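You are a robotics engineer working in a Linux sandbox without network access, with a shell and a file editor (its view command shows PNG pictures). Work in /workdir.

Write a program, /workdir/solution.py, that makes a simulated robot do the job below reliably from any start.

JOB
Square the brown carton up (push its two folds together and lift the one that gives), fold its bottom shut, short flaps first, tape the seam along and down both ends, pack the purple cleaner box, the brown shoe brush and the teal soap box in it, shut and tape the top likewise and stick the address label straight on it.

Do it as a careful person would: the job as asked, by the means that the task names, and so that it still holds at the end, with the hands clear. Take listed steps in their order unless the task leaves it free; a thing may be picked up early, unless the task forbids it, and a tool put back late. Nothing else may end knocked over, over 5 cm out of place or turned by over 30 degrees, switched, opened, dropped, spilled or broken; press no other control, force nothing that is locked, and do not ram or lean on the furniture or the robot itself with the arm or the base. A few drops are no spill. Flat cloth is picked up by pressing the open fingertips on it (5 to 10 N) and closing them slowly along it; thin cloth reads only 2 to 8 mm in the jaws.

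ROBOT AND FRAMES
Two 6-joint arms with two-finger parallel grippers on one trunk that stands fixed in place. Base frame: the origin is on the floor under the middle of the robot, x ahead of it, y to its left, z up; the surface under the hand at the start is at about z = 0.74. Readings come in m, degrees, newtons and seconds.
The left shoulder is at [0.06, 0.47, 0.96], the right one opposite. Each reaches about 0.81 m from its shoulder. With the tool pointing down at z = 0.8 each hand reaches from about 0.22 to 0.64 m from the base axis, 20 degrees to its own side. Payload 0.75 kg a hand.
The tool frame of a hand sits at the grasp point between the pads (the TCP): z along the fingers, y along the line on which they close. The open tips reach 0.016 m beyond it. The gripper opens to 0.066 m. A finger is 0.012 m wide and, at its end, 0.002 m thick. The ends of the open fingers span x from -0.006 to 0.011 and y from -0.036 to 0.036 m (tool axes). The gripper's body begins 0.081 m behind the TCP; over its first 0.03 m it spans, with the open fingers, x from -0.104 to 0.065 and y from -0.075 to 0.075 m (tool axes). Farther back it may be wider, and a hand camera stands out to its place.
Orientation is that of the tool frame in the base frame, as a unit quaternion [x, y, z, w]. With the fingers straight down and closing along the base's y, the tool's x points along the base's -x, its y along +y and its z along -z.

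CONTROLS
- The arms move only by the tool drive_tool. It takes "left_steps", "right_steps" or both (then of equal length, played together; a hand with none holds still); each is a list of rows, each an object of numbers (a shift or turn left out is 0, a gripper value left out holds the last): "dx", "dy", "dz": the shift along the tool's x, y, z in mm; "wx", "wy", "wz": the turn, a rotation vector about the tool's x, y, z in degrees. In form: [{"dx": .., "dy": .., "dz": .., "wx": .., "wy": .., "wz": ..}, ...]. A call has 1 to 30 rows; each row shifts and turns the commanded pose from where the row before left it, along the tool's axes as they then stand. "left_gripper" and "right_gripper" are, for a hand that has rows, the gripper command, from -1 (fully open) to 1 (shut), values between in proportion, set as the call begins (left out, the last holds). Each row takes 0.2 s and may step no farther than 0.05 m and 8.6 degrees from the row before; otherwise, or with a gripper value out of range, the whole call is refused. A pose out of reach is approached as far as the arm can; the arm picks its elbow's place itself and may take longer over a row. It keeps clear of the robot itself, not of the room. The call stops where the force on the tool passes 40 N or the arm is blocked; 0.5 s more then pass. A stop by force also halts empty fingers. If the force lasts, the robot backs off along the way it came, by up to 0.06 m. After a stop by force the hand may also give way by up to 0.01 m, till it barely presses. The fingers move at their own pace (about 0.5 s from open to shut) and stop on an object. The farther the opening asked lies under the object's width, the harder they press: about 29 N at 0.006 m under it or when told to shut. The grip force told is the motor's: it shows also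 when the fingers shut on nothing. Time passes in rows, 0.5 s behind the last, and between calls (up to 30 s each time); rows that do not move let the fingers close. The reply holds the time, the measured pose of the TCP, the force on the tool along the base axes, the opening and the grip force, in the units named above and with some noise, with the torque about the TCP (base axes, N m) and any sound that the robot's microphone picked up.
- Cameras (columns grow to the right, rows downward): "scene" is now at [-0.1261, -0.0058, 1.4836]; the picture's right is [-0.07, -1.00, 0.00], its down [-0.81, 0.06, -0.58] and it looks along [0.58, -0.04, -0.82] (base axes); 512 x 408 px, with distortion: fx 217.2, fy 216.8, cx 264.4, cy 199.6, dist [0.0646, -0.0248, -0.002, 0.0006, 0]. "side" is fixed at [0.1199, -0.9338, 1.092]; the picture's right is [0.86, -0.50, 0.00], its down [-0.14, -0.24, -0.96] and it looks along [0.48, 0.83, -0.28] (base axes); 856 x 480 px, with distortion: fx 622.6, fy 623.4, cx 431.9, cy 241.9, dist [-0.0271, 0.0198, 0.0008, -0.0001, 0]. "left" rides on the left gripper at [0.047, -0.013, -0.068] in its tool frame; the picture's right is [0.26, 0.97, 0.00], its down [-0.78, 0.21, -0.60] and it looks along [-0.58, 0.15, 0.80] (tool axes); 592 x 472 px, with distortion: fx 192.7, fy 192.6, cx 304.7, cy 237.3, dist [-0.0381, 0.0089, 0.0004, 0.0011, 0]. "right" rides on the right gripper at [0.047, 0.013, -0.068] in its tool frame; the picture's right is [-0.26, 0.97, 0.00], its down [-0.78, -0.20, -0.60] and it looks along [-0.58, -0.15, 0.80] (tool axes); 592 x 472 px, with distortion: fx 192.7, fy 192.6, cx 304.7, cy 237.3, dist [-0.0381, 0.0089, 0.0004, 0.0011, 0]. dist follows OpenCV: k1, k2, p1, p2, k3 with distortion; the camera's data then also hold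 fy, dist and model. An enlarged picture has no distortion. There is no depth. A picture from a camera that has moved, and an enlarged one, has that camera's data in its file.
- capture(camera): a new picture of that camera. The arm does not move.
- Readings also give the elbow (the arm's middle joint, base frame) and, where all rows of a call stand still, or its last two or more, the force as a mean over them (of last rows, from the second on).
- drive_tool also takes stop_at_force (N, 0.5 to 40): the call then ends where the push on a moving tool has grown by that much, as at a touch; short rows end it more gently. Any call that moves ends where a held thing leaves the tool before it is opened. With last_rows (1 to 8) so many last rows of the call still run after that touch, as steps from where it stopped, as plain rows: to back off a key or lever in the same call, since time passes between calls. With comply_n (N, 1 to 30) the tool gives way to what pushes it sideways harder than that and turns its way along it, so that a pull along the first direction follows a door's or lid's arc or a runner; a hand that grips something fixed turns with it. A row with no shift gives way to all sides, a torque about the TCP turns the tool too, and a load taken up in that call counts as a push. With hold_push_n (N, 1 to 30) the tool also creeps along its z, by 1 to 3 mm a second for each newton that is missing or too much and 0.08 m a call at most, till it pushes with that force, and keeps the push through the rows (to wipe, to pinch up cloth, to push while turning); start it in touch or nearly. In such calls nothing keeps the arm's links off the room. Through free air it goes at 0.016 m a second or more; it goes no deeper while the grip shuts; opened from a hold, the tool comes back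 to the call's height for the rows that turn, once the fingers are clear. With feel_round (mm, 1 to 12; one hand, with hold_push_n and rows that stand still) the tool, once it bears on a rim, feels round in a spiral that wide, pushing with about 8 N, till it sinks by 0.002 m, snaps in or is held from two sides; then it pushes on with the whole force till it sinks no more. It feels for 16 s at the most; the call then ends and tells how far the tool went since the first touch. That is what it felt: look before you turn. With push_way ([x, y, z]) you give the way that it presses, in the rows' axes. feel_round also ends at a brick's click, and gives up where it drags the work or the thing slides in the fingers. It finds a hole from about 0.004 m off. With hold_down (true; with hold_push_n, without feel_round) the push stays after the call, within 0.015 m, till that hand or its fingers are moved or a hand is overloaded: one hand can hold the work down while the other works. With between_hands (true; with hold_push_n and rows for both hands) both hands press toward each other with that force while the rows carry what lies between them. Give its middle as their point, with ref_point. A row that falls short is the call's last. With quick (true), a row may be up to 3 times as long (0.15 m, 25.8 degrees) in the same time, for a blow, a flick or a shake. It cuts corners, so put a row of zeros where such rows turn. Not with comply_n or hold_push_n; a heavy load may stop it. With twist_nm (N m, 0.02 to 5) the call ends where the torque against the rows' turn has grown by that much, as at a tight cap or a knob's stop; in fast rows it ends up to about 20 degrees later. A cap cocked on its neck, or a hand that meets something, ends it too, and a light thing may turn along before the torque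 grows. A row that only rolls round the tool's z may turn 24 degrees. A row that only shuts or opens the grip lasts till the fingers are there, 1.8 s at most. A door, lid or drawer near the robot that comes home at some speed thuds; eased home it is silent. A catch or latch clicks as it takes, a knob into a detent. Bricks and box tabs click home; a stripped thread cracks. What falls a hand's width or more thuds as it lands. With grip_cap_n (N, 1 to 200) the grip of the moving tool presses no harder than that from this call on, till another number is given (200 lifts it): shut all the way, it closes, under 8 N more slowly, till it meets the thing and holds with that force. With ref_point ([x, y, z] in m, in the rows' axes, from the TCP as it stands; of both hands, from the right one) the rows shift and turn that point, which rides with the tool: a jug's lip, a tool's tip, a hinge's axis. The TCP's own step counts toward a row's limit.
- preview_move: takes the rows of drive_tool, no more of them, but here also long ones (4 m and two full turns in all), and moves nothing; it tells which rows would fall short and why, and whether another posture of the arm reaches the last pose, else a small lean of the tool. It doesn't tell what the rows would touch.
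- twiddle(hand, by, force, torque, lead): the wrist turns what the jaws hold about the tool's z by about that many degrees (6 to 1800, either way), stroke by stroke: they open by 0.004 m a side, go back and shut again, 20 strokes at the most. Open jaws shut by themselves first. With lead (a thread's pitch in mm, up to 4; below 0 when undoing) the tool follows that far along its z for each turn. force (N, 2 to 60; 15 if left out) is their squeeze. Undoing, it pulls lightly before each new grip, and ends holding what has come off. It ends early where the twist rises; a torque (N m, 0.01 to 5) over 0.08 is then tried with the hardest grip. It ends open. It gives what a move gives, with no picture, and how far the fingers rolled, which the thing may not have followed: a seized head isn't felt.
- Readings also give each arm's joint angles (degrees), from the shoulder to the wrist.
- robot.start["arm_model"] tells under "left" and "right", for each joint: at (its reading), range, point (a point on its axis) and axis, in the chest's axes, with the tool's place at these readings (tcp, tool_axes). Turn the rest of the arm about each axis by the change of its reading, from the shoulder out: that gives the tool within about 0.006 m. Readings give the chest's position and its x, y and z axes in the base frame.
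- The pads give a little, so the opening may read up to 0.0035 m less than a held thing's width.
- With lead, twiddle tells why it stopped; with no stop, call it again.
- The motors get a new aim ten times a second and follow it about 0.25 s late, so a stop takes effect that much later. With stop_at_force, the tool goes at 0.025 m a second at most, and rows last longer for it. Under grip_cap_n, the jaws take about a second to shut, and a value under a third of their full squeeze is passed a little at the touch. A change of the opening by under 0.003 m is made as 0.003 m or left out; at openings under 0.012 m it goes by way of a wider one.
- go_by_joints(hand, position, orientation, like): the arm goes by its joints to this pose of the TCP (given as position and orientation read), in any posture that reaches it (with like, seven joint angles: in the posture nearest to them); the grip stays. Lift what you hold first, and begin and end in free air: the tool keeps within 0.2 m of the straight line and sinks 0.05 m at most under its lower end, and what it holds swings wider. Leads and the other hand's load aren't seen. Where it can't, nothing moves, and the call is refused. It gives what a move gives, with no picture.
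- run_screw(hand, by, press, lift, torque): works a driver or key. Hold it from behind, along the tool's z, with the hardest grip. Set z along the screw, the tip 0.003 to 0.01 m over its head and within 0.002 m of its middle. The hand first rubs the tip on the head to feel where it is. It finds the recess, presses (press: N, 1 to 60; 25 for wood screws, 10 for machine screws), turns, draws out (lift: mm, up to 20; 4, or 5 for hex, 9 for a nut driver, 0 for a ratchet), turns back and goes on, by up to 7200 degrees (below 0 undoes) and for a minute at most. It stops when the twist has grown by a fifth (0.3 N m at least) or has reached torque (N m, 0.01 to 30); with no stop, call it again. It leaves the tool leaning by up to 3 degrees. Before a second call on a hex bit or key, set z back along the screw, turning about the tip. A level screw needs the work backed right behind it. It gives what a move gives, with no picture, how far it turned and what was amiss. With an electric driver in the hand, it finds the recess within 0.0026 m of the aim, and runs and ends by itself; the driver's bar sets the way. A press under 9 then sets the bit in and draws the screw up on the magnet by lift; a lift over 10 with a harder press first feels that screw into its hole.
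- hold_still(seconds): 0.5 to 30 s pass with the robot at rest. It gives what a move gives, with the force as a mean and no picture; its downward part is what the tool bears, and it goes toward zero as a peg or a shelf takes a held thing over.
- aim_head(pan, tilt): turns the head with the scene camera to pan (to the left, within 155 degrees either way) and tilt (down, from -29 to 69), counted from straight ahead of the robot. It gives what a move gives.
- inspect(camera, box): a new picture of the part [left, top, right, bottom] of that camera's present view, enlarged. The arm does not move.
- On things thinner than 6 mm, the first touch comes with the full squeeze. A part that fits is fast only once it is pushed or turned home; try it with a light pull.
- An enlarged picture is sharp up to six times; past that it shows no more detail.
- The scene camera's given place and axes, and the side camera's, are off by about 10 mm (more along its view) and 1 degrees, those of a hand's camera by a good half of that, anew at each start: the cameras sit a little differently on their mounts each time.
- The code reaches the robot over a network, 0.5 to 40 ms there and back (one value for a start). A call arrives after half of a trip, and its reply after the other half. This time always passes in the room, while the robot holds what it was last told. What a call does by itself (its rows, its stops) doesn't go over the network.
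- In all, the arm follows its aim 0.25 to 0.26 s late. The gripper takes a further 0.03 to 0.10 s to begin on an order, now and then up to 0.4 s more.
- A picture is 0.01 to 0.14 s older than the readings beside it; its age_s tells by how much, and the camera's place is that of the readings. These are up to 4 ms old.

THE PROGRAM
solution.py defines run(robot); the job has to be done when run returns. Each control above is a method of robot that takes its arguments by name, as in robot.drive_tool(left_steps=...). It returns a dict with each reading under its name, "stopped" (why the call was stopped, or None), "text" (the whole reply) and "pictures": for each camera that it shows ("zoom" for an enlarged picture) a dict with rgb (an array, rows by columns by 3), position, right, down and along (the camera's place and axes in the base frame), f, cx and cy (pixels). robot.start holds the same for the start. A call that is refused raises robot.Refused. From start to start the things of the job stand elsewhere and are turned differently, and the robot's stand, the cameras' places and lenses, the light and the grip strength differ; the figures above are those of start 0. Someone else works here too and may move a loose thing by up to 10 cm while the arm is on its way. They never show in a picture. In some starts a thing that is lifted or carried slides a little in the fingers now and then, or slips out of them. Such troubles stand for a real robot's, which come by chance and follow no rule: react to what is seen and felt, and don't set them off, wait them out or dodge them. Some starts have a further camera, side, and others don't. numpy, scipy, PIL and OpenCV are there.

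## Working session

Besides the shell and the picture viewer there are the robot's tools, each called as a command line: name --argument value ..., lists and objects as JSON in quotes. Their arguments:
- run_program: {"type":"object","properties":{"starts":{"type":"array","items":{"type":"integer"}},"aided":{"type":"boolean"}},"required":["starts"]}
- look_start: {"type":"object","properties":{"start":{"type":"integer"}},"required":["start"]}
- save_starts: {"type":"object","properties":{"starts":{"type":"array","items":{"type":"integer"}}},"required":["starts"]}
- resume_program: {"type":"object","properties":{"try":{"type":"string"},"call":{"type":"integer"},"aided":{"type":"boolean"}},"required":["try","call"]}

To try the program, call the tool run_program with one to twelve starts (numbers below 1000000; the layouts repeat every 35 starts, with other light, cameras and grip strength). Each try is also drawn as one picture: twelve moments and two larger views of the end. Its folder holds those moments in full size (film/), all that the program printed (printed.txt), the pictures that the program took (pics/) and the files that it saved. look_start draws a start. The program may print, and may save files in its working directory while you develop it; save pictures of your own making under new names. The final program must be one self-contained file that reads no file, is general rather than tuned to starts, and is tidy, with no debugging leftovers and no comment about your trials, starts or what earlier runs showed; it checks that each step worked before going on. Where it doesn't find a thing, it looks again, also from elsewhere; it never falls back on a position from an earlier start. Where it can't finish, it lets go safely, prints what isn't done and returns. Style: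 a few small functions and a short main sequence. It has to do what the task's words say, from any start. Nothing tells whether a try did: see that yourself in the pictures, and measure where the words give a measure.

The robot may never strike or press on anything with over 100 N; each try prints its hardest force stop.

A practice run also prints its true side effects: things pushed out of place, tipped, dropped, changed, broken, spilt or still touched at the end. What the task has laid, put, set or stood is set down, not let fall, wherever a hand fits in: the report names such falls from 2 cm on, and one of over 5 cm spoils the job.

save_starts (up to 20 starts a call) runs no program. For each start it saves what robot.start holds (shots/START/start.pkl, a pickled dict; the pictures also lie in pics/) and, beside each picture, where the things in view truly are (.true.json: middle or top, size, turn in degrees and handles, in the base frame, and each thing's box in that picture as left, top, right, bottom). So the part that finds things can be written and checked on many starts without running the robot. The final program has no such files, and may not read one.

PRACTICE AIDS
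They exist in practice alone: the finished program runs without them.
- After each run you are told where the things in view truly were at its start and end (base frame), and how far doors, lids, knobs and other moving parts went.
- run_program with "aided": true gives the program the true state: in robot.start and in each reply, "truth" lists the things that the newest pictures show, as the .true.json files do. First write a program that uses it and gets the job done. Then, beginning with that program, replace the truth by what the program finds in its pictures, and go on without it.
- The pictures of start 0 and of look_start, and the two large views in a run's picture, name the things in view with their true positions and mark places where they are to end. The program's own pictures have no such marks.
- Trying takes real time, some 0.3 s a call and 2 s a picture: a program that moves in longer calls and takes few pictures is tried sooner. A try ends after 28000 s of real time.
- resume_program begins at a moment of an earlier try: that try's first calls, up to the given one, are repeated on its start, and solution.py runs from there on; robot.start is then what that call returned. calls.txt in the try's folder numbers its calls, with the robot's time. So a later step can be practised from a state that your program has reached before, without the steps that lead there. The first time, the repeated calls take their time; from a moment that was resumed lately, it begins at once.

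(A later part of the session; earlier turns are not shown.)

```bash
cd /workdir; wc -l src/*.py; ls runs | tail -20
```

```text
  106 src/a_base.py
  309 src/b_robot.py
  118 src/c_view.py
  192 src/d_things.py
  152 src/e_eyes.py
   59 src/f_calibrate.py
   96 src/g_job.py
  142 src/h_goods.py
  122 src/i_erect.py
  195 src/j_fold.py
  141 src/k_tape.py
   65 src/l_label.py
   63 src/m_main.py
 1760 total
067_start5
068_start5
069_start14
069_start20
069_start29
069_start34
070_start0
070_start22
070_start5
071_start22
071_start5
072_start5
073_start1
073_start10
073_start22
073_start5
074_start22
074_start5
074_start6
075_start22
```

```bash
cd /workdir; cat src/a_base.py src/b_robot.py
```

```text
"""Erects, tapes, packs, closes and labels the brown carton with two arms.

Lengths are in metres, angles in degrees, places in the base frame. A pose is (position, rotation matrix).
Everything is found by fitting silhouettes of known shapes to the colours in the head camera's pictures.
"""
import copy
import itertools
import math
import re
from dataclasses import dataclass, replace

import cv2
import numpy as np
from scipy.optimize import least_squares
from scipy.spatial.transform import Rotation

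TABLE = 0.74
UP = np.array([0.0, 0.0, 1.0])
LEFT, RIGHT = "left", "right"
SIDE = {LEFT: 1, RIGHT: -1}


class Failed(Exception):
    """A step could not be done."""


class GaveUp(Exception):
    """A step failed again and again."""


# ------------------------------------------------------------------ geometry

def vec(*values):
    return np.array(values, float)


def sin(angle):
    return math.sin(math.radians(angle))


def cos(angle):
    return math.cos(math.radians(angle))


def unit(v):
    return np.asarray(v, float) / np.linalg.norm(v)


def wrap(angle, period=360):
    return (angle + period / 2) % period - period / 2


def turn(rotvec):
    return cv2.Rodrigues(np.radians(np.asarray(rotvec, float)))[0]


def turn_of(R):
    return Rotation.from_matrix(R).as_rotvec(degrees=True)


def rot_x(a):
    return np.array([[1, 0, 0], [0, cos(a), -sin(a)], [0, sin(a), cos(a)]])


def rot_y(a):
    return np.array([[cos(a), 0, sin(a)], [0, 1, 0], [-sin(a), 0, cos(a)]])


def rot_z(a):
    return np.array([[cos(a), -sin(a), 0], [sin(a), cos(a), 0], [0, 0, 1]])


def heading(yaw):
    """The level direction at this yaw and the one to its left."""
    return vec(cos(yaw), sin(yaw), 0), vec(-sin(yaw), cos(yaw), 0)


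def tilted(toward, angle):
    """Straight down, tilted toward a level direction."""
    return toward * sin(angle) - UP * cos(angle)


def frame(z, x):
    """The tool orientation with fingers along z and its x axis nearest to x."""
    z = unit(z)
    x = unit(x - (x @ z) * z)
    return np.column_stack([x, np.cross(z, x), z])


def blend(a, b, part):
    return a[0] + (b[0] - a[0]) * part, a[1] @ turn(turn_of(a[1].T @ b[1]) * part)


def shifted(pose, by):
    return pose[0] + by, pose[1]


def cuboid(xs, ys, zs):
    return np.array(list(itertools.product(xs, ys, zs)), float)


CORNERS = cuboid((-1, 1), (-1, 1), (-1, 1))


def cylinder(x, y, radius, zs):
    return np.array([(x + radius * cos(a), y + radius * sin(a), z) for z in zs for a in range(0, 360, 12)])


# ------------------------------------------------------------------ the arms

SHOULDER = {LEFT: vec(.06, .47, .96), RIGHT: vec(.06, -.47, .96)}
UPPER_ARM, FOREARM, HAND, KINK = .3059, .3, .2, 11.2
LIMITS = np.array([(-175, 175), (-104, 70), (2, 178), (-175, 175), (-105, 126), (-175, 175)])
PLAY = vec(.22, .75, .42, .31, .36, .3)     # friction keeps each joint this far behind its aim
STIFFNESS = vec(250, 265, 227, 25, 37, 25)  # N m per radian
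FINGERTIP, OPEN = vec(.003, 0, .016), .066
DOWN = np.diag([-1.0, 1.0, -1.0])
REST = {LEFT: (vec(.28, .50, 1.05), DOWN), RIGHT: (vec(.28, -.55, 1.05), DOWN)}
READY = {LEFT: (vec(.28, .28, 1.04), DOWN), RIGHT: (vec(.28, -.36, 1.04), DOWN)}


def forward(hand, q):
    s = -SIDE[hand]
    upper, fore = rot_z(s * q[0]) @ rot_y(q[1] + KINK), rot_z(s * q[0]) @ rot_y(q[1] + q[2])
    R = fore @ rot_z(s * q[3]) @ rot_y(q[4]) @ rot_z(s * q[5])
    return SHOULDER[hand] + upper[:, 2] * UPPER_ARM + fore[:, 2] * FOREARM + R[:, 2] * HAND, R


def place_of(hand, q, point):
    p, R = forward(hand, q)
    return p + R @ point


def to_wrist(hand, pose):
    return pose[0] - pose[1][:, 2] * HAND - SHOULDER[hand]


def inverse(hand, pose, near=None, flipped=False):
    """The joint angles for a pose, or None out of reach. Near, if given, decides on the wrist's posture."""
    d, s = to_wrist(hand, pose), -SIDE[hand]
    span = np.linalg.norm(d)
    if not .1 < span < UPPER_ARM + FOREARM - .002:
        return None
    pan, dip = np.degrees([math.atan2(d[1], d[0]), math.acos(d[2] / span)])
    upper = dip - math.degrees(math.acos((UPPER_ARM ** 2 + span ** 2 - FOREARM ** 2) / (2 * UPPER_ARM * span)))
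    fore = dip + math.degrees(math.acos((FOREARM ** 2 + span ** 2 - UPPER_ARM ** 2) / (2 * FOREARM * span)))
    M = (rot_z(pan) @ rot_y(fore)).T @ pose[1]
    wrist = np.degrees([s * math.atan2(M[1, 2], M[0, 2]), math.acos(np.clip(M[2, 2], -1, 1)),
                        s * math.atan2(M[2, 1], -M[2, 0])])
    q = vec(s * pan, upper - KINK, fore - upper + KINK, *wrist)
    postures = q, wrap(q * vec(1, 1, 1, 1, -1, 1) + vec(0, 0, 0, 180, 0, 180))
    if near is None:
        return postures[flipped]
    return min((near + wrap(k - near) for k in postures), key=lambda k: np.abs(k - near).sum())


def room(q):
    """How far the joints are from their ends."""
    return -99.0 if q is None else float(np.minimum(q - LIMITS[:, 0], LIMITS[:, 1] - q).min())


def off_platform(pose):
    """How much nearer the hand could come to the robot's own platform."""
    x, _, z = pose[0] - pose[1][:, 2] * .12
    return math.hypot(max(x - .17, 0), max(z - .83, 0)) - .1


def reachable(hand, pose):
    """Whether the arm gets there with room to spare."""
    q = inverse(hand, pose)
    return off_platform(pose) > 0 and room(q) > 5 and q[4] > 15 and np.linalg.norm(to_wrist(hand, pose)) < .594


def spare_reach(hand, pose):
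    """Roughly how much farther the arm could go before it is stretched or a joint is at its end."""
    return min(.6 - np.linalg.norm(to_wrist(hand, pose)), room(inverse(hand, pose)) / 400)


def by_tip(point, R):
    return point - R @ FINGERTIP, R


def leaning(hand, pose, span=.588):
    """The pose, with the wrist leant toward the shoulder about the fingertips as far as the reach calls for."""
    tip = pose[0] + pose[1] @ FINGERTIP
    for _ in range(50):
        d = to_wrist(hand, pose)
        if np.linalg.norm(d) < span:
            break
        pose = by_tip(tip, turn(unit(np.cross(pose[1][:, 2], d))) @ pose[1])
    return pose


def rolled_within(hand, pose, least, most):
    """The pose, turned about the fingers no more than it takes to keep the last joint between these angles."""
    q, middle = inverse(hand, pose), (least + most) / 2
    return pose if q is None else forward(hand, np.r_[q[:5], np.clip(middle + wrap(q[5] - middle), least, most)])


def raised(waypoint, by):
    """A waypoint that much higher, or shifted by that vector; the hands lean if they have to."""
    return {hand: leaning(hand, shifted(pose, by if np.ndim(by) else UP * by)) for hand, pose in waypoint.items()}


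def backed(waypoint, by):
    """A waypoint drawn back along the fingers."""
    return {hand: leaning(hand, shifted(pose, -pose[1][:, 2] * by)) for hand, pose in waypoint.items()}


def pushing(waypoint, force, point=FINGERTIP):
    """The waypoint at which the soft joints make the hands push with this force at this point of the tool."""
    def beyond(hand, pose):
        q = inverse(hand, pose)
        if q is None:
            return pose
        levers = np.degrees([place_of(hand, q + nudge, point) - place_of(hand, q, point) for nudge in np.eye(6)])
        return forward(hand, q + np.degrees(levers @ force / STIFFNESS))

    return {hand: beyond(hand, pose) for hand, pose in waypoint.items()}


def rows_between(a, b, step, angle):
    distance, rotation = np.linalg.norm(b[0] - a[0]), np.linalg.norm(turn_of(a[1].T @ b[1]))
    return max(1, math.ceil(max(distance / step, rotation / angle) - 1e-6))


class Arm:
    """Where one arm is meant to be, and what is known of its errors."""

    def __init__(self, hand, reply):
        self.hand = hand
        self.offset = np.zeros(6)           # true joint angles minus those read
        self.flipped = False                # whether the wrist is to bend upward
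        self.start_from(reply)

    def reading(self, reply):
        return np.delete(reply[f"{self.hand}_joint angles"], 2)

    def start_from(self, reply):
        self.joints = self.reading(reply) + self.offset
        self.way, self.bias = np.zeros(6), np.zeros(6)
        self.command = self.aim(self.joints)

    def aim(self, q):
        """The command that brings the arm to these joint angles in spite of its weight and friction."""
        upper, fore = sin(q[1] + KINK), sin(q[1] + q[2])
        hand = fore * cos(q[4]) + cos(q[1] + q[2]) * cos(q[3]) * sin(q[4])
        sag = vec(0, 1.17 * upper + .68 * fore + .16 * hand, .32 * fore + .13 * hand, 0, 0, 0)
        play = PLAY + vec(0, .39 * abs(sag[1]), 0, 0, 0, 0)
        return forward(self.hand, q - self.offset + self.bias + play * self.way - sag)

    def aims(self, path):
        """The commands for a path of joint angles; the first one only takes up the play."""
        commands = []
        for q in path:
            self.way = np.where(np.abs(q - self.joints) > .02, np.sign(q - self.joints), self.way)
            commands += [self.aim(q)] if commands else [self.aim(self.joints), self.aim(q)]
            self.joints = q
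        return commands

    def correct(self, error):
        """Pushes on the joints that fell short, and turns gently back those that went too far."""
        back = (error * self.way <= 0) & (np.abs(error) > .15)
        self.bias = np.clip(self.bias + np.where(back, .3, 1) * error, -3, 3)
        self.way = np.where(back, .5 * np.sign(error), self.way)

    def row(self, pose):
        p, R = self.command
        self.command = pose
        step = np.r_[R.T @ (pose[0] - p) * 1000, turn_of(R.T @ pose[1])]
        return dict(zip(("dx", "dy", "dz", "wx", "wy", "wz"), step.tolist()))


class Rig:
    """Moves the hands to true poses. A waypoint is a dict with a pose for one hand or for each."""

    def __init__(self, robot):
        self.robot, self.reply, self.heard = robot, robot.start, []
        self.arms = {hand: Arm(hand, robot.start) for hand in SIDE}
        self.taken = {}                     # the least width of what each hand took last

    def joints(self, hand):
        return self.arms[hand].reading(self.reply) + self.arms[hand].offset

    def pose(self, hand):
        return forward(hand, self.joints(hand))

    def goal(self, hand):
        return forward(hand, self.arms[hand].joints)

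    def goals(self):
        return {hand: self.goal(hand) for hand in SIDE}

    def lag(self, hand):
        """How far something keeps the hand from its goal."""
        return np.linalg.norm(self.pose(hand)[0] - self.goal(hand)[0])

    def width(self, hand):
        return self.reply[f"{hand}_gripper_width"]

    def holds(self):
        return any(self.width(hand) > least for hand, least in self.taken.items())

    def wait(self, seconds):
        self.reply = self.robot.hold_still(seconds=seconds)

    def grip(self, widths):
        """Sets the opening of the jaws; 0 shuts them."""
        self.play({hand: [self.arms[hand].command] * 3 for hand in widths}, widths)

    def take(self, hands, least, most):
        """Shuts the jaws and checks that they hold something of about the right width."""
        self.grip(dict.fromkeys(hands, 0))
        self.taken = dict.fromkeys(hands, least)
        if not all(least < self.width(hand) < most for hand in hands):
            raise Failed("the jaws did not close on the thing")

    def move(self, *waypoints, step=.04, jaws=None, settle=False):
        """Moves along straight lines, by this step at most in each row."""
        paths = {hand: [self.arms[hand].joints] for waypoint in waypoints for hand in waypoint}
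        for waypoint in waypoints:
            starts = {hand: forward(hand, path[-1]) for hand, path in paths.items()}
            rows = max(rows_between(starts[hand], pose, step, 7.5) for hand, pose in waypoint.items())
            for row, (hand, path) in itertools.product(range(rows), paths.items()):
                q = inverse(hand, blend(starts[hand], waypoint.get(hand, starts[hand]), (row + 1) / rows), path[-1])
                if room(q) < 1:
                    raise Failed(f"the {hand} arm does not reach")
                path.append(q)
        self.follow(paths, jaws, settle)

    def swing(self, waypoint, point=np.zeros(3), jaws=None, settle=False):
        """Turns the wrist joints evenly to a pose, while a point in the tool's frame goes straight there."""
        ends = {hand: inverse(hand, pose, flipped=self.arms[hand].flipped) for hand, pose in waypoint.items()}
        for hand, q in ends.items():
            if room(q) < 1:
                raise Failed(f"the {hand} arm does not reach")
            self.arms[hand].bias *= .5
        rows = max(max(math.ceil(np.abs(q - self.arms[hand].joints).max() / 7),
                       rows_between(self.goal(hand), waypoint[hand], .04, 7.5)) for hand, q in ends.items())
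        self.follow({hand: straightened(hand, np.linspace(self.arms[hand].joints, q, rows + 1), point)
                     for hand, q in ends.items()}, jaws, settle)

    def touch(self, waypoint):
        """Lowers the hands in small steps till they are held up; returns how far above these poses that is."""
        def heights():
            return {hand: self.pose(hand)[0][2] - pose[0][2] for hand, pose in waypoint.items()}

        self.move(raised(waypoint, .008), step=.015)
        free = waypoint
        for height in np.arange(.004, -.021, -.004):
            before = heights()
            self.move(raised(free, height))
            now = heights()
            free = {hand: free[hand] for hand in free if now[hand] < max(before[hand] - .0015, height + .002)}
            if not free:
                return now
        raise Failed("the fingertips feel nothing")

    def follow(self, paths, jaws, settle):
        self.play({hand: self.arms[hand].aims(path[1:]) for hand, path in paths.items()}, jaws)
        for hand in paths:                  # the arm may have flipped its wrist on the way
            q = inverse(hand, self.goal(hand), self.joints(hand))
            self.arms[hand].joints = self.arms[hand].joints if q is None else q
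        for _ in range(2 if settle else 0):
            off = [hand for hand in paths if self.lag(hand) > .002]
            for arm in map(self.arms.get, off):
                arm.correct(arm.joints - self.joints(arm.hand))
            if off:
                self.play({hand: [self.arms[hand].aim(self.arms[hand].joints)] for hand in off})

    def play(self, commands, jaws=None):
        """Sends commanded poses as rows, in as many calls as they need."""
        jaws = jaws or {}
        count = max(map(len, commands.values()))
        commands = {hand: [self.arms[hand].command] * count for hand in jaws} | commands
        rows, last = [], {hand: self.arms[hand].command for hand in commands}
        for poses in zip(*commands.values()):
            poses = dict(zip(commands, poses))
            parts = max(rows_between(last[hand], pose, .049, 8.5) for hand, pose in poses.items())
            rows += [{h: blend(last[h], pose, (i + 1) / parts) for h, pose in poses.items()} for i in range(parts)]
            last = poses
        grippers = {f"{hand}_gripper": 1 - 2 * min(width / OPEN, 1) for hand, width in jaws.items()}
        for first in range(0, len(rows), 30):
            steps = {f"{h}_steps": [self.arms[h].row(row[h]) for row in rows[first:first + 30]] for h in commands}
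            self.reply = self.robot.drive_tool(**steps, **grippers)
            self.heard += re.findall(r"\b(rip|snap)\b", self.reply["text"])
            trouble = self.reply["stopped"] or "out of reach" in self.reply["text"] and "a pose is out of reach"
            if trouble:
                for hand in commands:
                    self.arms[hand].start_from(self.reply)
                raise Failed(trouble)

    def jump(self, hand, pose, flipped=False):
        """Goes by the joints through free air; this also clears any drift of the commanded pose."""
        arm = self.arms[hand]
        q, arm.flipped = inverse(hand, pose, flipped=flipped), flipped
        p, R = forward(hand, q - arm.offset)
        self.reply = self.robot.go_by_joints(hand=hand, position=p.tolist(), like=np.insert(q, 2, 0).tolist(),
                                             orientation=Rotation.from_matrix(R).as_quat().tolist())
        arm.start_from(self.reply)
        if self.reply["stopped"]:
            raise Failed(self.reply["stopped"])
        arm.joints, arm.command = q, (p, R)


def straightened(hand, path, point):
    """A path of joint angles, with shoulder and elbow set so that a point in the tool's frame goes straight."""
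    line = np.linspace(place_of(hand, path[0], point), place_of(hand, path[-1], point), len(path))
    for q, target in zip(path[1:-1], line[1:-1]):
        for _ in range(3):
            here = place_of(hand, q, point)
            J = np.column_stack([place_of(hand, q + nudge, point) - here for nudge in np.eye(6)[:3]])
            q[:3] += np.linalg.solve(J.T @ J + 2e-7 * np.eye(3), J.T @ (target - here))
            q[2] = max(q[2], KINK + 15)
    return path
```

```bash
cd /workdir; cat src/c_view.py src/d_things.py
```

```text
# ------------------------------------------------------------------ pictures

MAT, PALE, DARK, CARD, TAPE, RED, PURPLE, TEAL, WOOD = range(9)
HUES = {MAT: (-.15, .155), PALE: (0, .02), CARD: (.195, -.305), TAPE: (.42, -.72), RED: (1.0, -.05),
        PURPLE: (.1, .52), TEAL: (-.62, .06), WOOD: (.31, -.13)}    # log(red/green), log(blue/green)
WHITE_OVER_MAT = vec(1.77, 1.52, 1.30)


def white_of(rgb, otherwise):
    """How a white surface shows in this picture, judged by the blue mat."""
    r, g, b = cv2.blur(rgb, (5, 5)).reshape(-1, 3).T.astype(float)
    blue = (b > r * 1.17) & (b > g * 1.03) & (g > r * 1.06) & (g < r * 1.45) & (b > 85)
    if blue.mean() < .03:
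        return otherwise
    return np.median(np.stack([r, g, b], 1)[blue], 0) * WHITE_OVER_MAT


def disc(radius):
    return cv2.getStructuringElement(cv2.MORPH_ELLIPSE, (2 * max(1, round(radius)) + 1,) * 2)


class View:
    """A picture with its camera and the kind of colour of each pixel."""

    def __init__(self, picture, white=vec(220, 220, 220)):
        self.rgb = picture["rgb"]
        self.origin = vec(*picture["position"])
        self.axes = np.column_stack([picture[k] for k in ("right", "down", "along")])
        self.focal = vec(picture["f"], picture.get("fy", picture["f"]))
        self.centre = vec(picture["cx"], picture["cy"])
        self.size = vec(*self.rgb.shape[1::-1])
        if picture.get("dist") is not None:
            K = np.array([[self.focal[0], 0, self.centre[0]], [0, self.focal[1], self.centre[1]], [0, 0, 1]])
            self.rgb = cv2.undistort(self.rgb, K, vec(*picture["dist"]))
        self.white = white_of(self.rgb, white)
        colour = (cv2.GaussianBlur(self.rgb.astype(np.float32), (0, 0), .9) + 2) / self.white
        self.light = colour.mean(2)
        self.hue = np.log(colour[..., ::2] / colour[..., 1:2])
        away = [((self.hue - h) ** 2).sum(2) for h in HUES.values()]
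        self.kind = np.array(list(HUES))[np.argmin(away, 0)]
        self.kind[(self.kind == WOOD) & (self.light > .45)] = CARD
        for kind, least in ((PALE, .52), (MAT, .34)):
            self.kind[(self.kind == kind) & (self.light < least)] = DARK
        self.kind[self.light < .08] = DARK

    def corrected(self, fix):
        """This view with its camera shifted by fix[:3] and turned by fix[3:]."""
        view = copy.copy(self)
        view.origin, view.axes = self.origin + fix[:3], turn(fix[3:]) @ self.axes
        return view

    def project(self, points):
        seen = (points - self.origin) @ self.axes
        return seen[..., :2] / np.maximum(seen[..., 2:], .005) * self.focal + self.centre

    def scale(self, point):
        """Pixels to the metre at this point."""
        return self.focal[0] / max((point - self.origin) @ self.axes[:, 2], .03)

    def on_level(self, pixel, z):
        ray = self.axes @ np.append((pixel - self.centre) / self.focal, 1)
        return self.origin + ray * (z - self.origin[2]) / ray[2]

    def sample(self, image, points):
        columns, rows = np.clip(np.round(self.project(points)), 0, self.size - 1).astype(int).T
        return image[rows, columns].T

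    def votes(self, pro, contra, fill=0):
        """+1 where the colour speaks for a thing, -1 where against it, 0 where it may be hidden."""
        yes = np.isin(self.kind, pro).astype(np.uint8)
        yes = cv2.morphologyEx(yes, cv2.MORPH_CLOSE, disc(fill)) if fill else yes
        return np.where(yes, 1, -1 * np.isin(self.kind, contra)).astype(np.float32)

    def outline(self, solids):
        """The silhouette of some convex solids, each given by its corners."""
        mask = np.zeros(self.kind.shape, np.uint8)
        for corners in solids:
            pixels = np.round(np.clip(self.project(corners), -4000, 4000) * 16).astype(np.int32)
            cv2.fillConvexPoly(mask, cv2.convexHull(pixels), 1, cv2.LINE_8, 4)
        return mask

    def score(self, votes, solids):
        return cv2.sumElems(votes * self.outline(solids))[0]


def climb(score, start, steps, rounds=5):
    """Pattern search for the highest score, with steps that halve from round to round."""
    x, best, steps = vec(*start), score(vec(*start)), np.diag(vec(*steps))
    for _ in range(rounds):
        for _ in range(20):
            before = x
            for step in steps:
                for sign in (1, -1):
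                    value = score(x + sign * step)
                    if value > best:
                        x, best = x + sign * step, value
                        break
            if x is before:
                break
            stride = x - before
            while (value := score(x + stride)) > best:
                x, best = x + stride, value
        steps = steps / 2
    return x


def best_shift(votes, template, reach):
    """The shift in pixels, up to reach, at which the template gathers the most votes, and their sum."""
    left, top, width, height = cv2.boundingRect((template != 0).astype(np.uint8))
    if not width:
        return vec(0, 0), 0
    reach = int(reach)
    area = np.pad(votes, reach)[top:top + height + 2 * reach, left:left + width + 2 * reach]
    match = cv2.matchTemplate(area, template[top:top + height, left:left + width].astype(np.float32), cv2.TM_CCORR)
    _, best, _, at = cv2.minMaxLoc(match)
    return vec(*at) - reach, best


# ------------------------------------------------------------------ the things and their shapes

HALF_LENGTH, HALF_WIDTH, FLAP, CARD_THICKNESS = .110, .075, .075, .004
SHORT_HINGE, LONG_HINGE = .042, .046        # from the middle of the walls' height
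HALF_TUBE = LONG_HINGE + FLAP


@dataclass(frozen=True)
class Thing:
    """Something on the table: the middle of its footprint, its yaw, its size and its colours."""
    x: float
    y: float
    yaw: float
    size: tuple = (0, 0, 0)
    colours: tuple = ()
    name: str = ""
    yaws = range(-90, 90, 15)               # the ways it may be turned
    background = (MAT, PALE, CARD)          # colours that it is seen against
    loose = ()                              # what else about it can change

    def at(self, along=0.0, across=0.0, z=TABLE):
        u, w = heading(self.yaw)
        return vec(self.x, self.y, z) + u * along + w * across

    def place(self, points):
        return points @ rot_z(self.yaw).T + self.at()

    def moved(self, by):
        return replace(self, x=self.x + by[0], y=self.y + by[1])

    def is_at(self, other, distance, angle):
        return math.hypot(self.x - other.x, self.y - other.y) < distance and abs(self.yaw - other.yaw) < angle

    def toward(self, other, part):
        return replace(self.moved((other.at() - self.at()) * part), yaw=self.yaw + (other.yaw - self.yaw) * part)

    def solids(self):
        length, width, height = self.size
        return [self.place(cuboid((-length / 2, length / 2), (-width / 2, width / 2), (0, height)))]

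    def points(self):
        """Points all over the block that it takes up."""
        sides = [np.linspace(-side / 2, side / 2, 2 + int(side / .012)) for side in self.size]
        return self.place(cuboid(*sides) + UP * self.size[2] / 2)

    def distance(self, points):
        """How far the nearest of these points is from its footprint; below 0 inside."""
        out = np.abs((points - self.at()) @ rot_z(self.yaw))[:, :2] - vec(*self.size[:2]) / 2
        return (np.linalg.norm(np.maximum(out, 0), axis=1) + np.minimum(out.max(1), 0)).min(initial=1.0)


def tube(shear, upper, lower):
    """The carton's walls and flaps round its middle, z along its opening. Flaps: near, far, left, right."""
    u, across = vec(1, 0, 0), vec(cos(shear), sin(shear), 0)
    end_out, side_out = vec(sin(shear), -cos(shear), 0), vec(0, 1, 0)
    walls = [(-u * HALF_LENGTH, across * HALF_WIDTH, -end_out, SHORT_HINGE),
             (u * HALF_LENGTH, across * HALF_WIDTH, end_out, SHORT_HINGE),
             (across * HALF_WIDTH, u * HALF_LENGTH, side_out, LONG_HINGE),
             (-across * HALF_WIDTH, u * HALF_LENGTH, -side_out, LONG_HINGE)]
    half, solids = CARD_THICKNESS / 2, []
    for (inner, span, out, hinge), *angles in zip(walls, upper, lower):
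        middle = inner + out * half
        solids.append(middle + CORNERS @ [span, out * half, UP * hinge])
        for end, angle in zip((UP, -UP), angles):
            way, normal = end * cos(angle) - out * sin(angle), end * sin(angle) + out * cos(angle)
            solids.append(middle + end * hinge + way * FLAP / 2 + CORNERS @ [span * .985, normal * half, way * FLAP / 2])
    return solids


@dataclass(frozen=True)
class Sleeve(Thing):
    """The carton lying on its front wall, placed by that wall; shear is 2 when flat and 90 when square."""
    colours: tuple = (CARD,)
    name: str = "carton"
    shear: float = 2.0
    yaws = range(-140, -39, 10)

    @property
    def loose(self):
        return ("shear",) if self.shear > 2 else ()

    def centre(self):
        return self.at(HALF_WIDTH * cos(self.shear), 0, TABLE + CARD_THICKNESS + HALF_WIDTH * sin(self.shear))

    def solids(self):
        return [s @ (rot_z(self.yaw) @ rot_x(90)).T + self.centre() for s in tube(self.shear, (0,) * 4, (0,) * 4)]

    def flat(self):
        """The block that it takes up when flat."""
        return Thing(*self.at(HALF_WIDTH)[:2], self.yaw, (2 * (HALF_LENGTH + HALF_WIDTH), 2 * HALF_TUBE, .013))


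@dataclass(frozen=True)
class Box(Thing):
    """The carton with an end up: on its open top flaps (legs), or on its shut bottom. Flaps fold in up to 90."""
    size: tuple = (.228, .158, .096)
    colours: tuple = (CARD, TAPE)
    name: str = "carton"
    legs: bool = True
    near: float = 0.0
    far: float = 0.0
    left: float = 0.0
    right: float = 0.0
    yaws = range(-130, 50, 10)

    @property
    def loose(self):
        return tuple(flap for flap in ("near", "far", "left", "right") if getattr(self, flap) < 80)

    @property
    def middle(self):
        return TABLE + LONG_HINGE + (FLAP if self.legs else .001)

    @property
    def top(self):
        return self.middle + LONG_HINGE + CARD_THICKNESS / 2

    def solids(self):
        parts = tube(90, (self.near, self.far, self.left, self.right), (0 if self.legs else 90,) * 4)
        return [self.place(s + UP * (self.middle - TABLE)) for s in parts]

    def on_flap(self, flap, angle, radius, off):
        """A point this far from an upper flap's hinge and off its outer face, and the way that the flap folds."""
        u, w = heading(self.yaw)
        inward = {"near": u, "far": -u, "left": -w, "right": w}[flap]
        half, hinge = (HALF_LENGTH, SHORT_HINGE) if flap in ("near", "far") else (HALF_WIDTH, LONG_HINGE)
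        way, normal = UP * cos(angle) + inward * sin(angle), UP * sin(angle) - inward * cos(angle)
        return self.at(z=self.middle + hinge) - inward * half + way * radius + normal * off, inward


GUN_HEIGHT = .029                           # of its middle plane, as it lies on its side
ROLLER = vec(.1415, -.0505, 0)              # gun axes: x to the nose, y to the roll's side, z out of the roll
GUN_GRIP = vec(-.044, -.0176, -.005)
HANDLE = cuboid((-.151, -.025), (-.0262, -.0102), (-.014, .018))
ROLL = cylinder(.037, .007, .053, (-.023, .025))
HUB = cylinder(.037, .007, .0365, (.026,))
NOSE = cylinder(*ROLLER[:2], .0125, (-.023, .025))


@dataclass(frozen=True)
class Gun(Thing):
    colours: tuple = (TAPE, RED)
    name: str = "tape gun"
    yaws = range(-180, 180, 12)

    def solids(self):
        return [self.place(part + UP * GUN_HEIGHT) for part in (HANDLE, ROLL)]

    def points(self):
        handle = np.vstack(np.linspace(HANDLE[:4], HANDLE[4:], 12))
        return self.place(np.vstack([handle, ROLL, NOSE]) + UP * GUN_HEIGHT)


@dataclass(frozen=True)
class Label(Thing):
    size: tuple = (.09, .06, .075)          # its height is that at which it lies
    colours: tuple = (PALE,)
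    name: str = "label"
    yaws = range(-50, 51, 10)
    background = (MAT, CARD, DARK)

    def solids(self):
        return [super().solids()[0][1::2]]

    def with_feeder(self):
        """Points all over the label and the feeder that it sticks out of."""
        feeder = Thing(*self.at(.038)[:2], self.yaw, (.118, .12, .075))
        return np.vstack([self.points(), feeder.points()])


@dataclass(frozen=True)
class Brush(Thing):
    def solids(self):
        """Only its wooden back shows clearly."""
        return [self.place(cuboid((-.05, .05), (-.0175, .0175), (0, .018)))]


CLEANER = Thing(.4, .15, 0, (.135, .042, .042), (PURPLE,), "cleaner box")
BRUSH = Brush(.4, .15, 0, (.104, .04, .033), (WOOD,), "shoe brush")
SOAP = Thing(.4, .15, 0, (.07, .045, .028), (TEAL,), "soap box")


def hand_clearance(pose, width, points):
    """How far the nearest of these points is from the hand with this opening; below 0 inside."""
    x, y, z = ((points - pose[0]) @ pose[1]).T
    taper = np.clip((.016 - z) / .055, 0, 1)
    fingers = np.max([np.abs(x - .002) - .006 - .02 * taper, np.abs(y) - width / 2 - .002 - .023 * taper, z - .016], 0)
    rail = np.max([np.abs(x) - .03, np.abs(y) - .075, z + .081, -.11 - z], 0)
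    cameras = np.max([x - .062, -.11 - x, np.abs(y) - .03, z + .072, -.145 - z], 0)
    return np.min([fingers, rail, cameras], initial=1.0)
```

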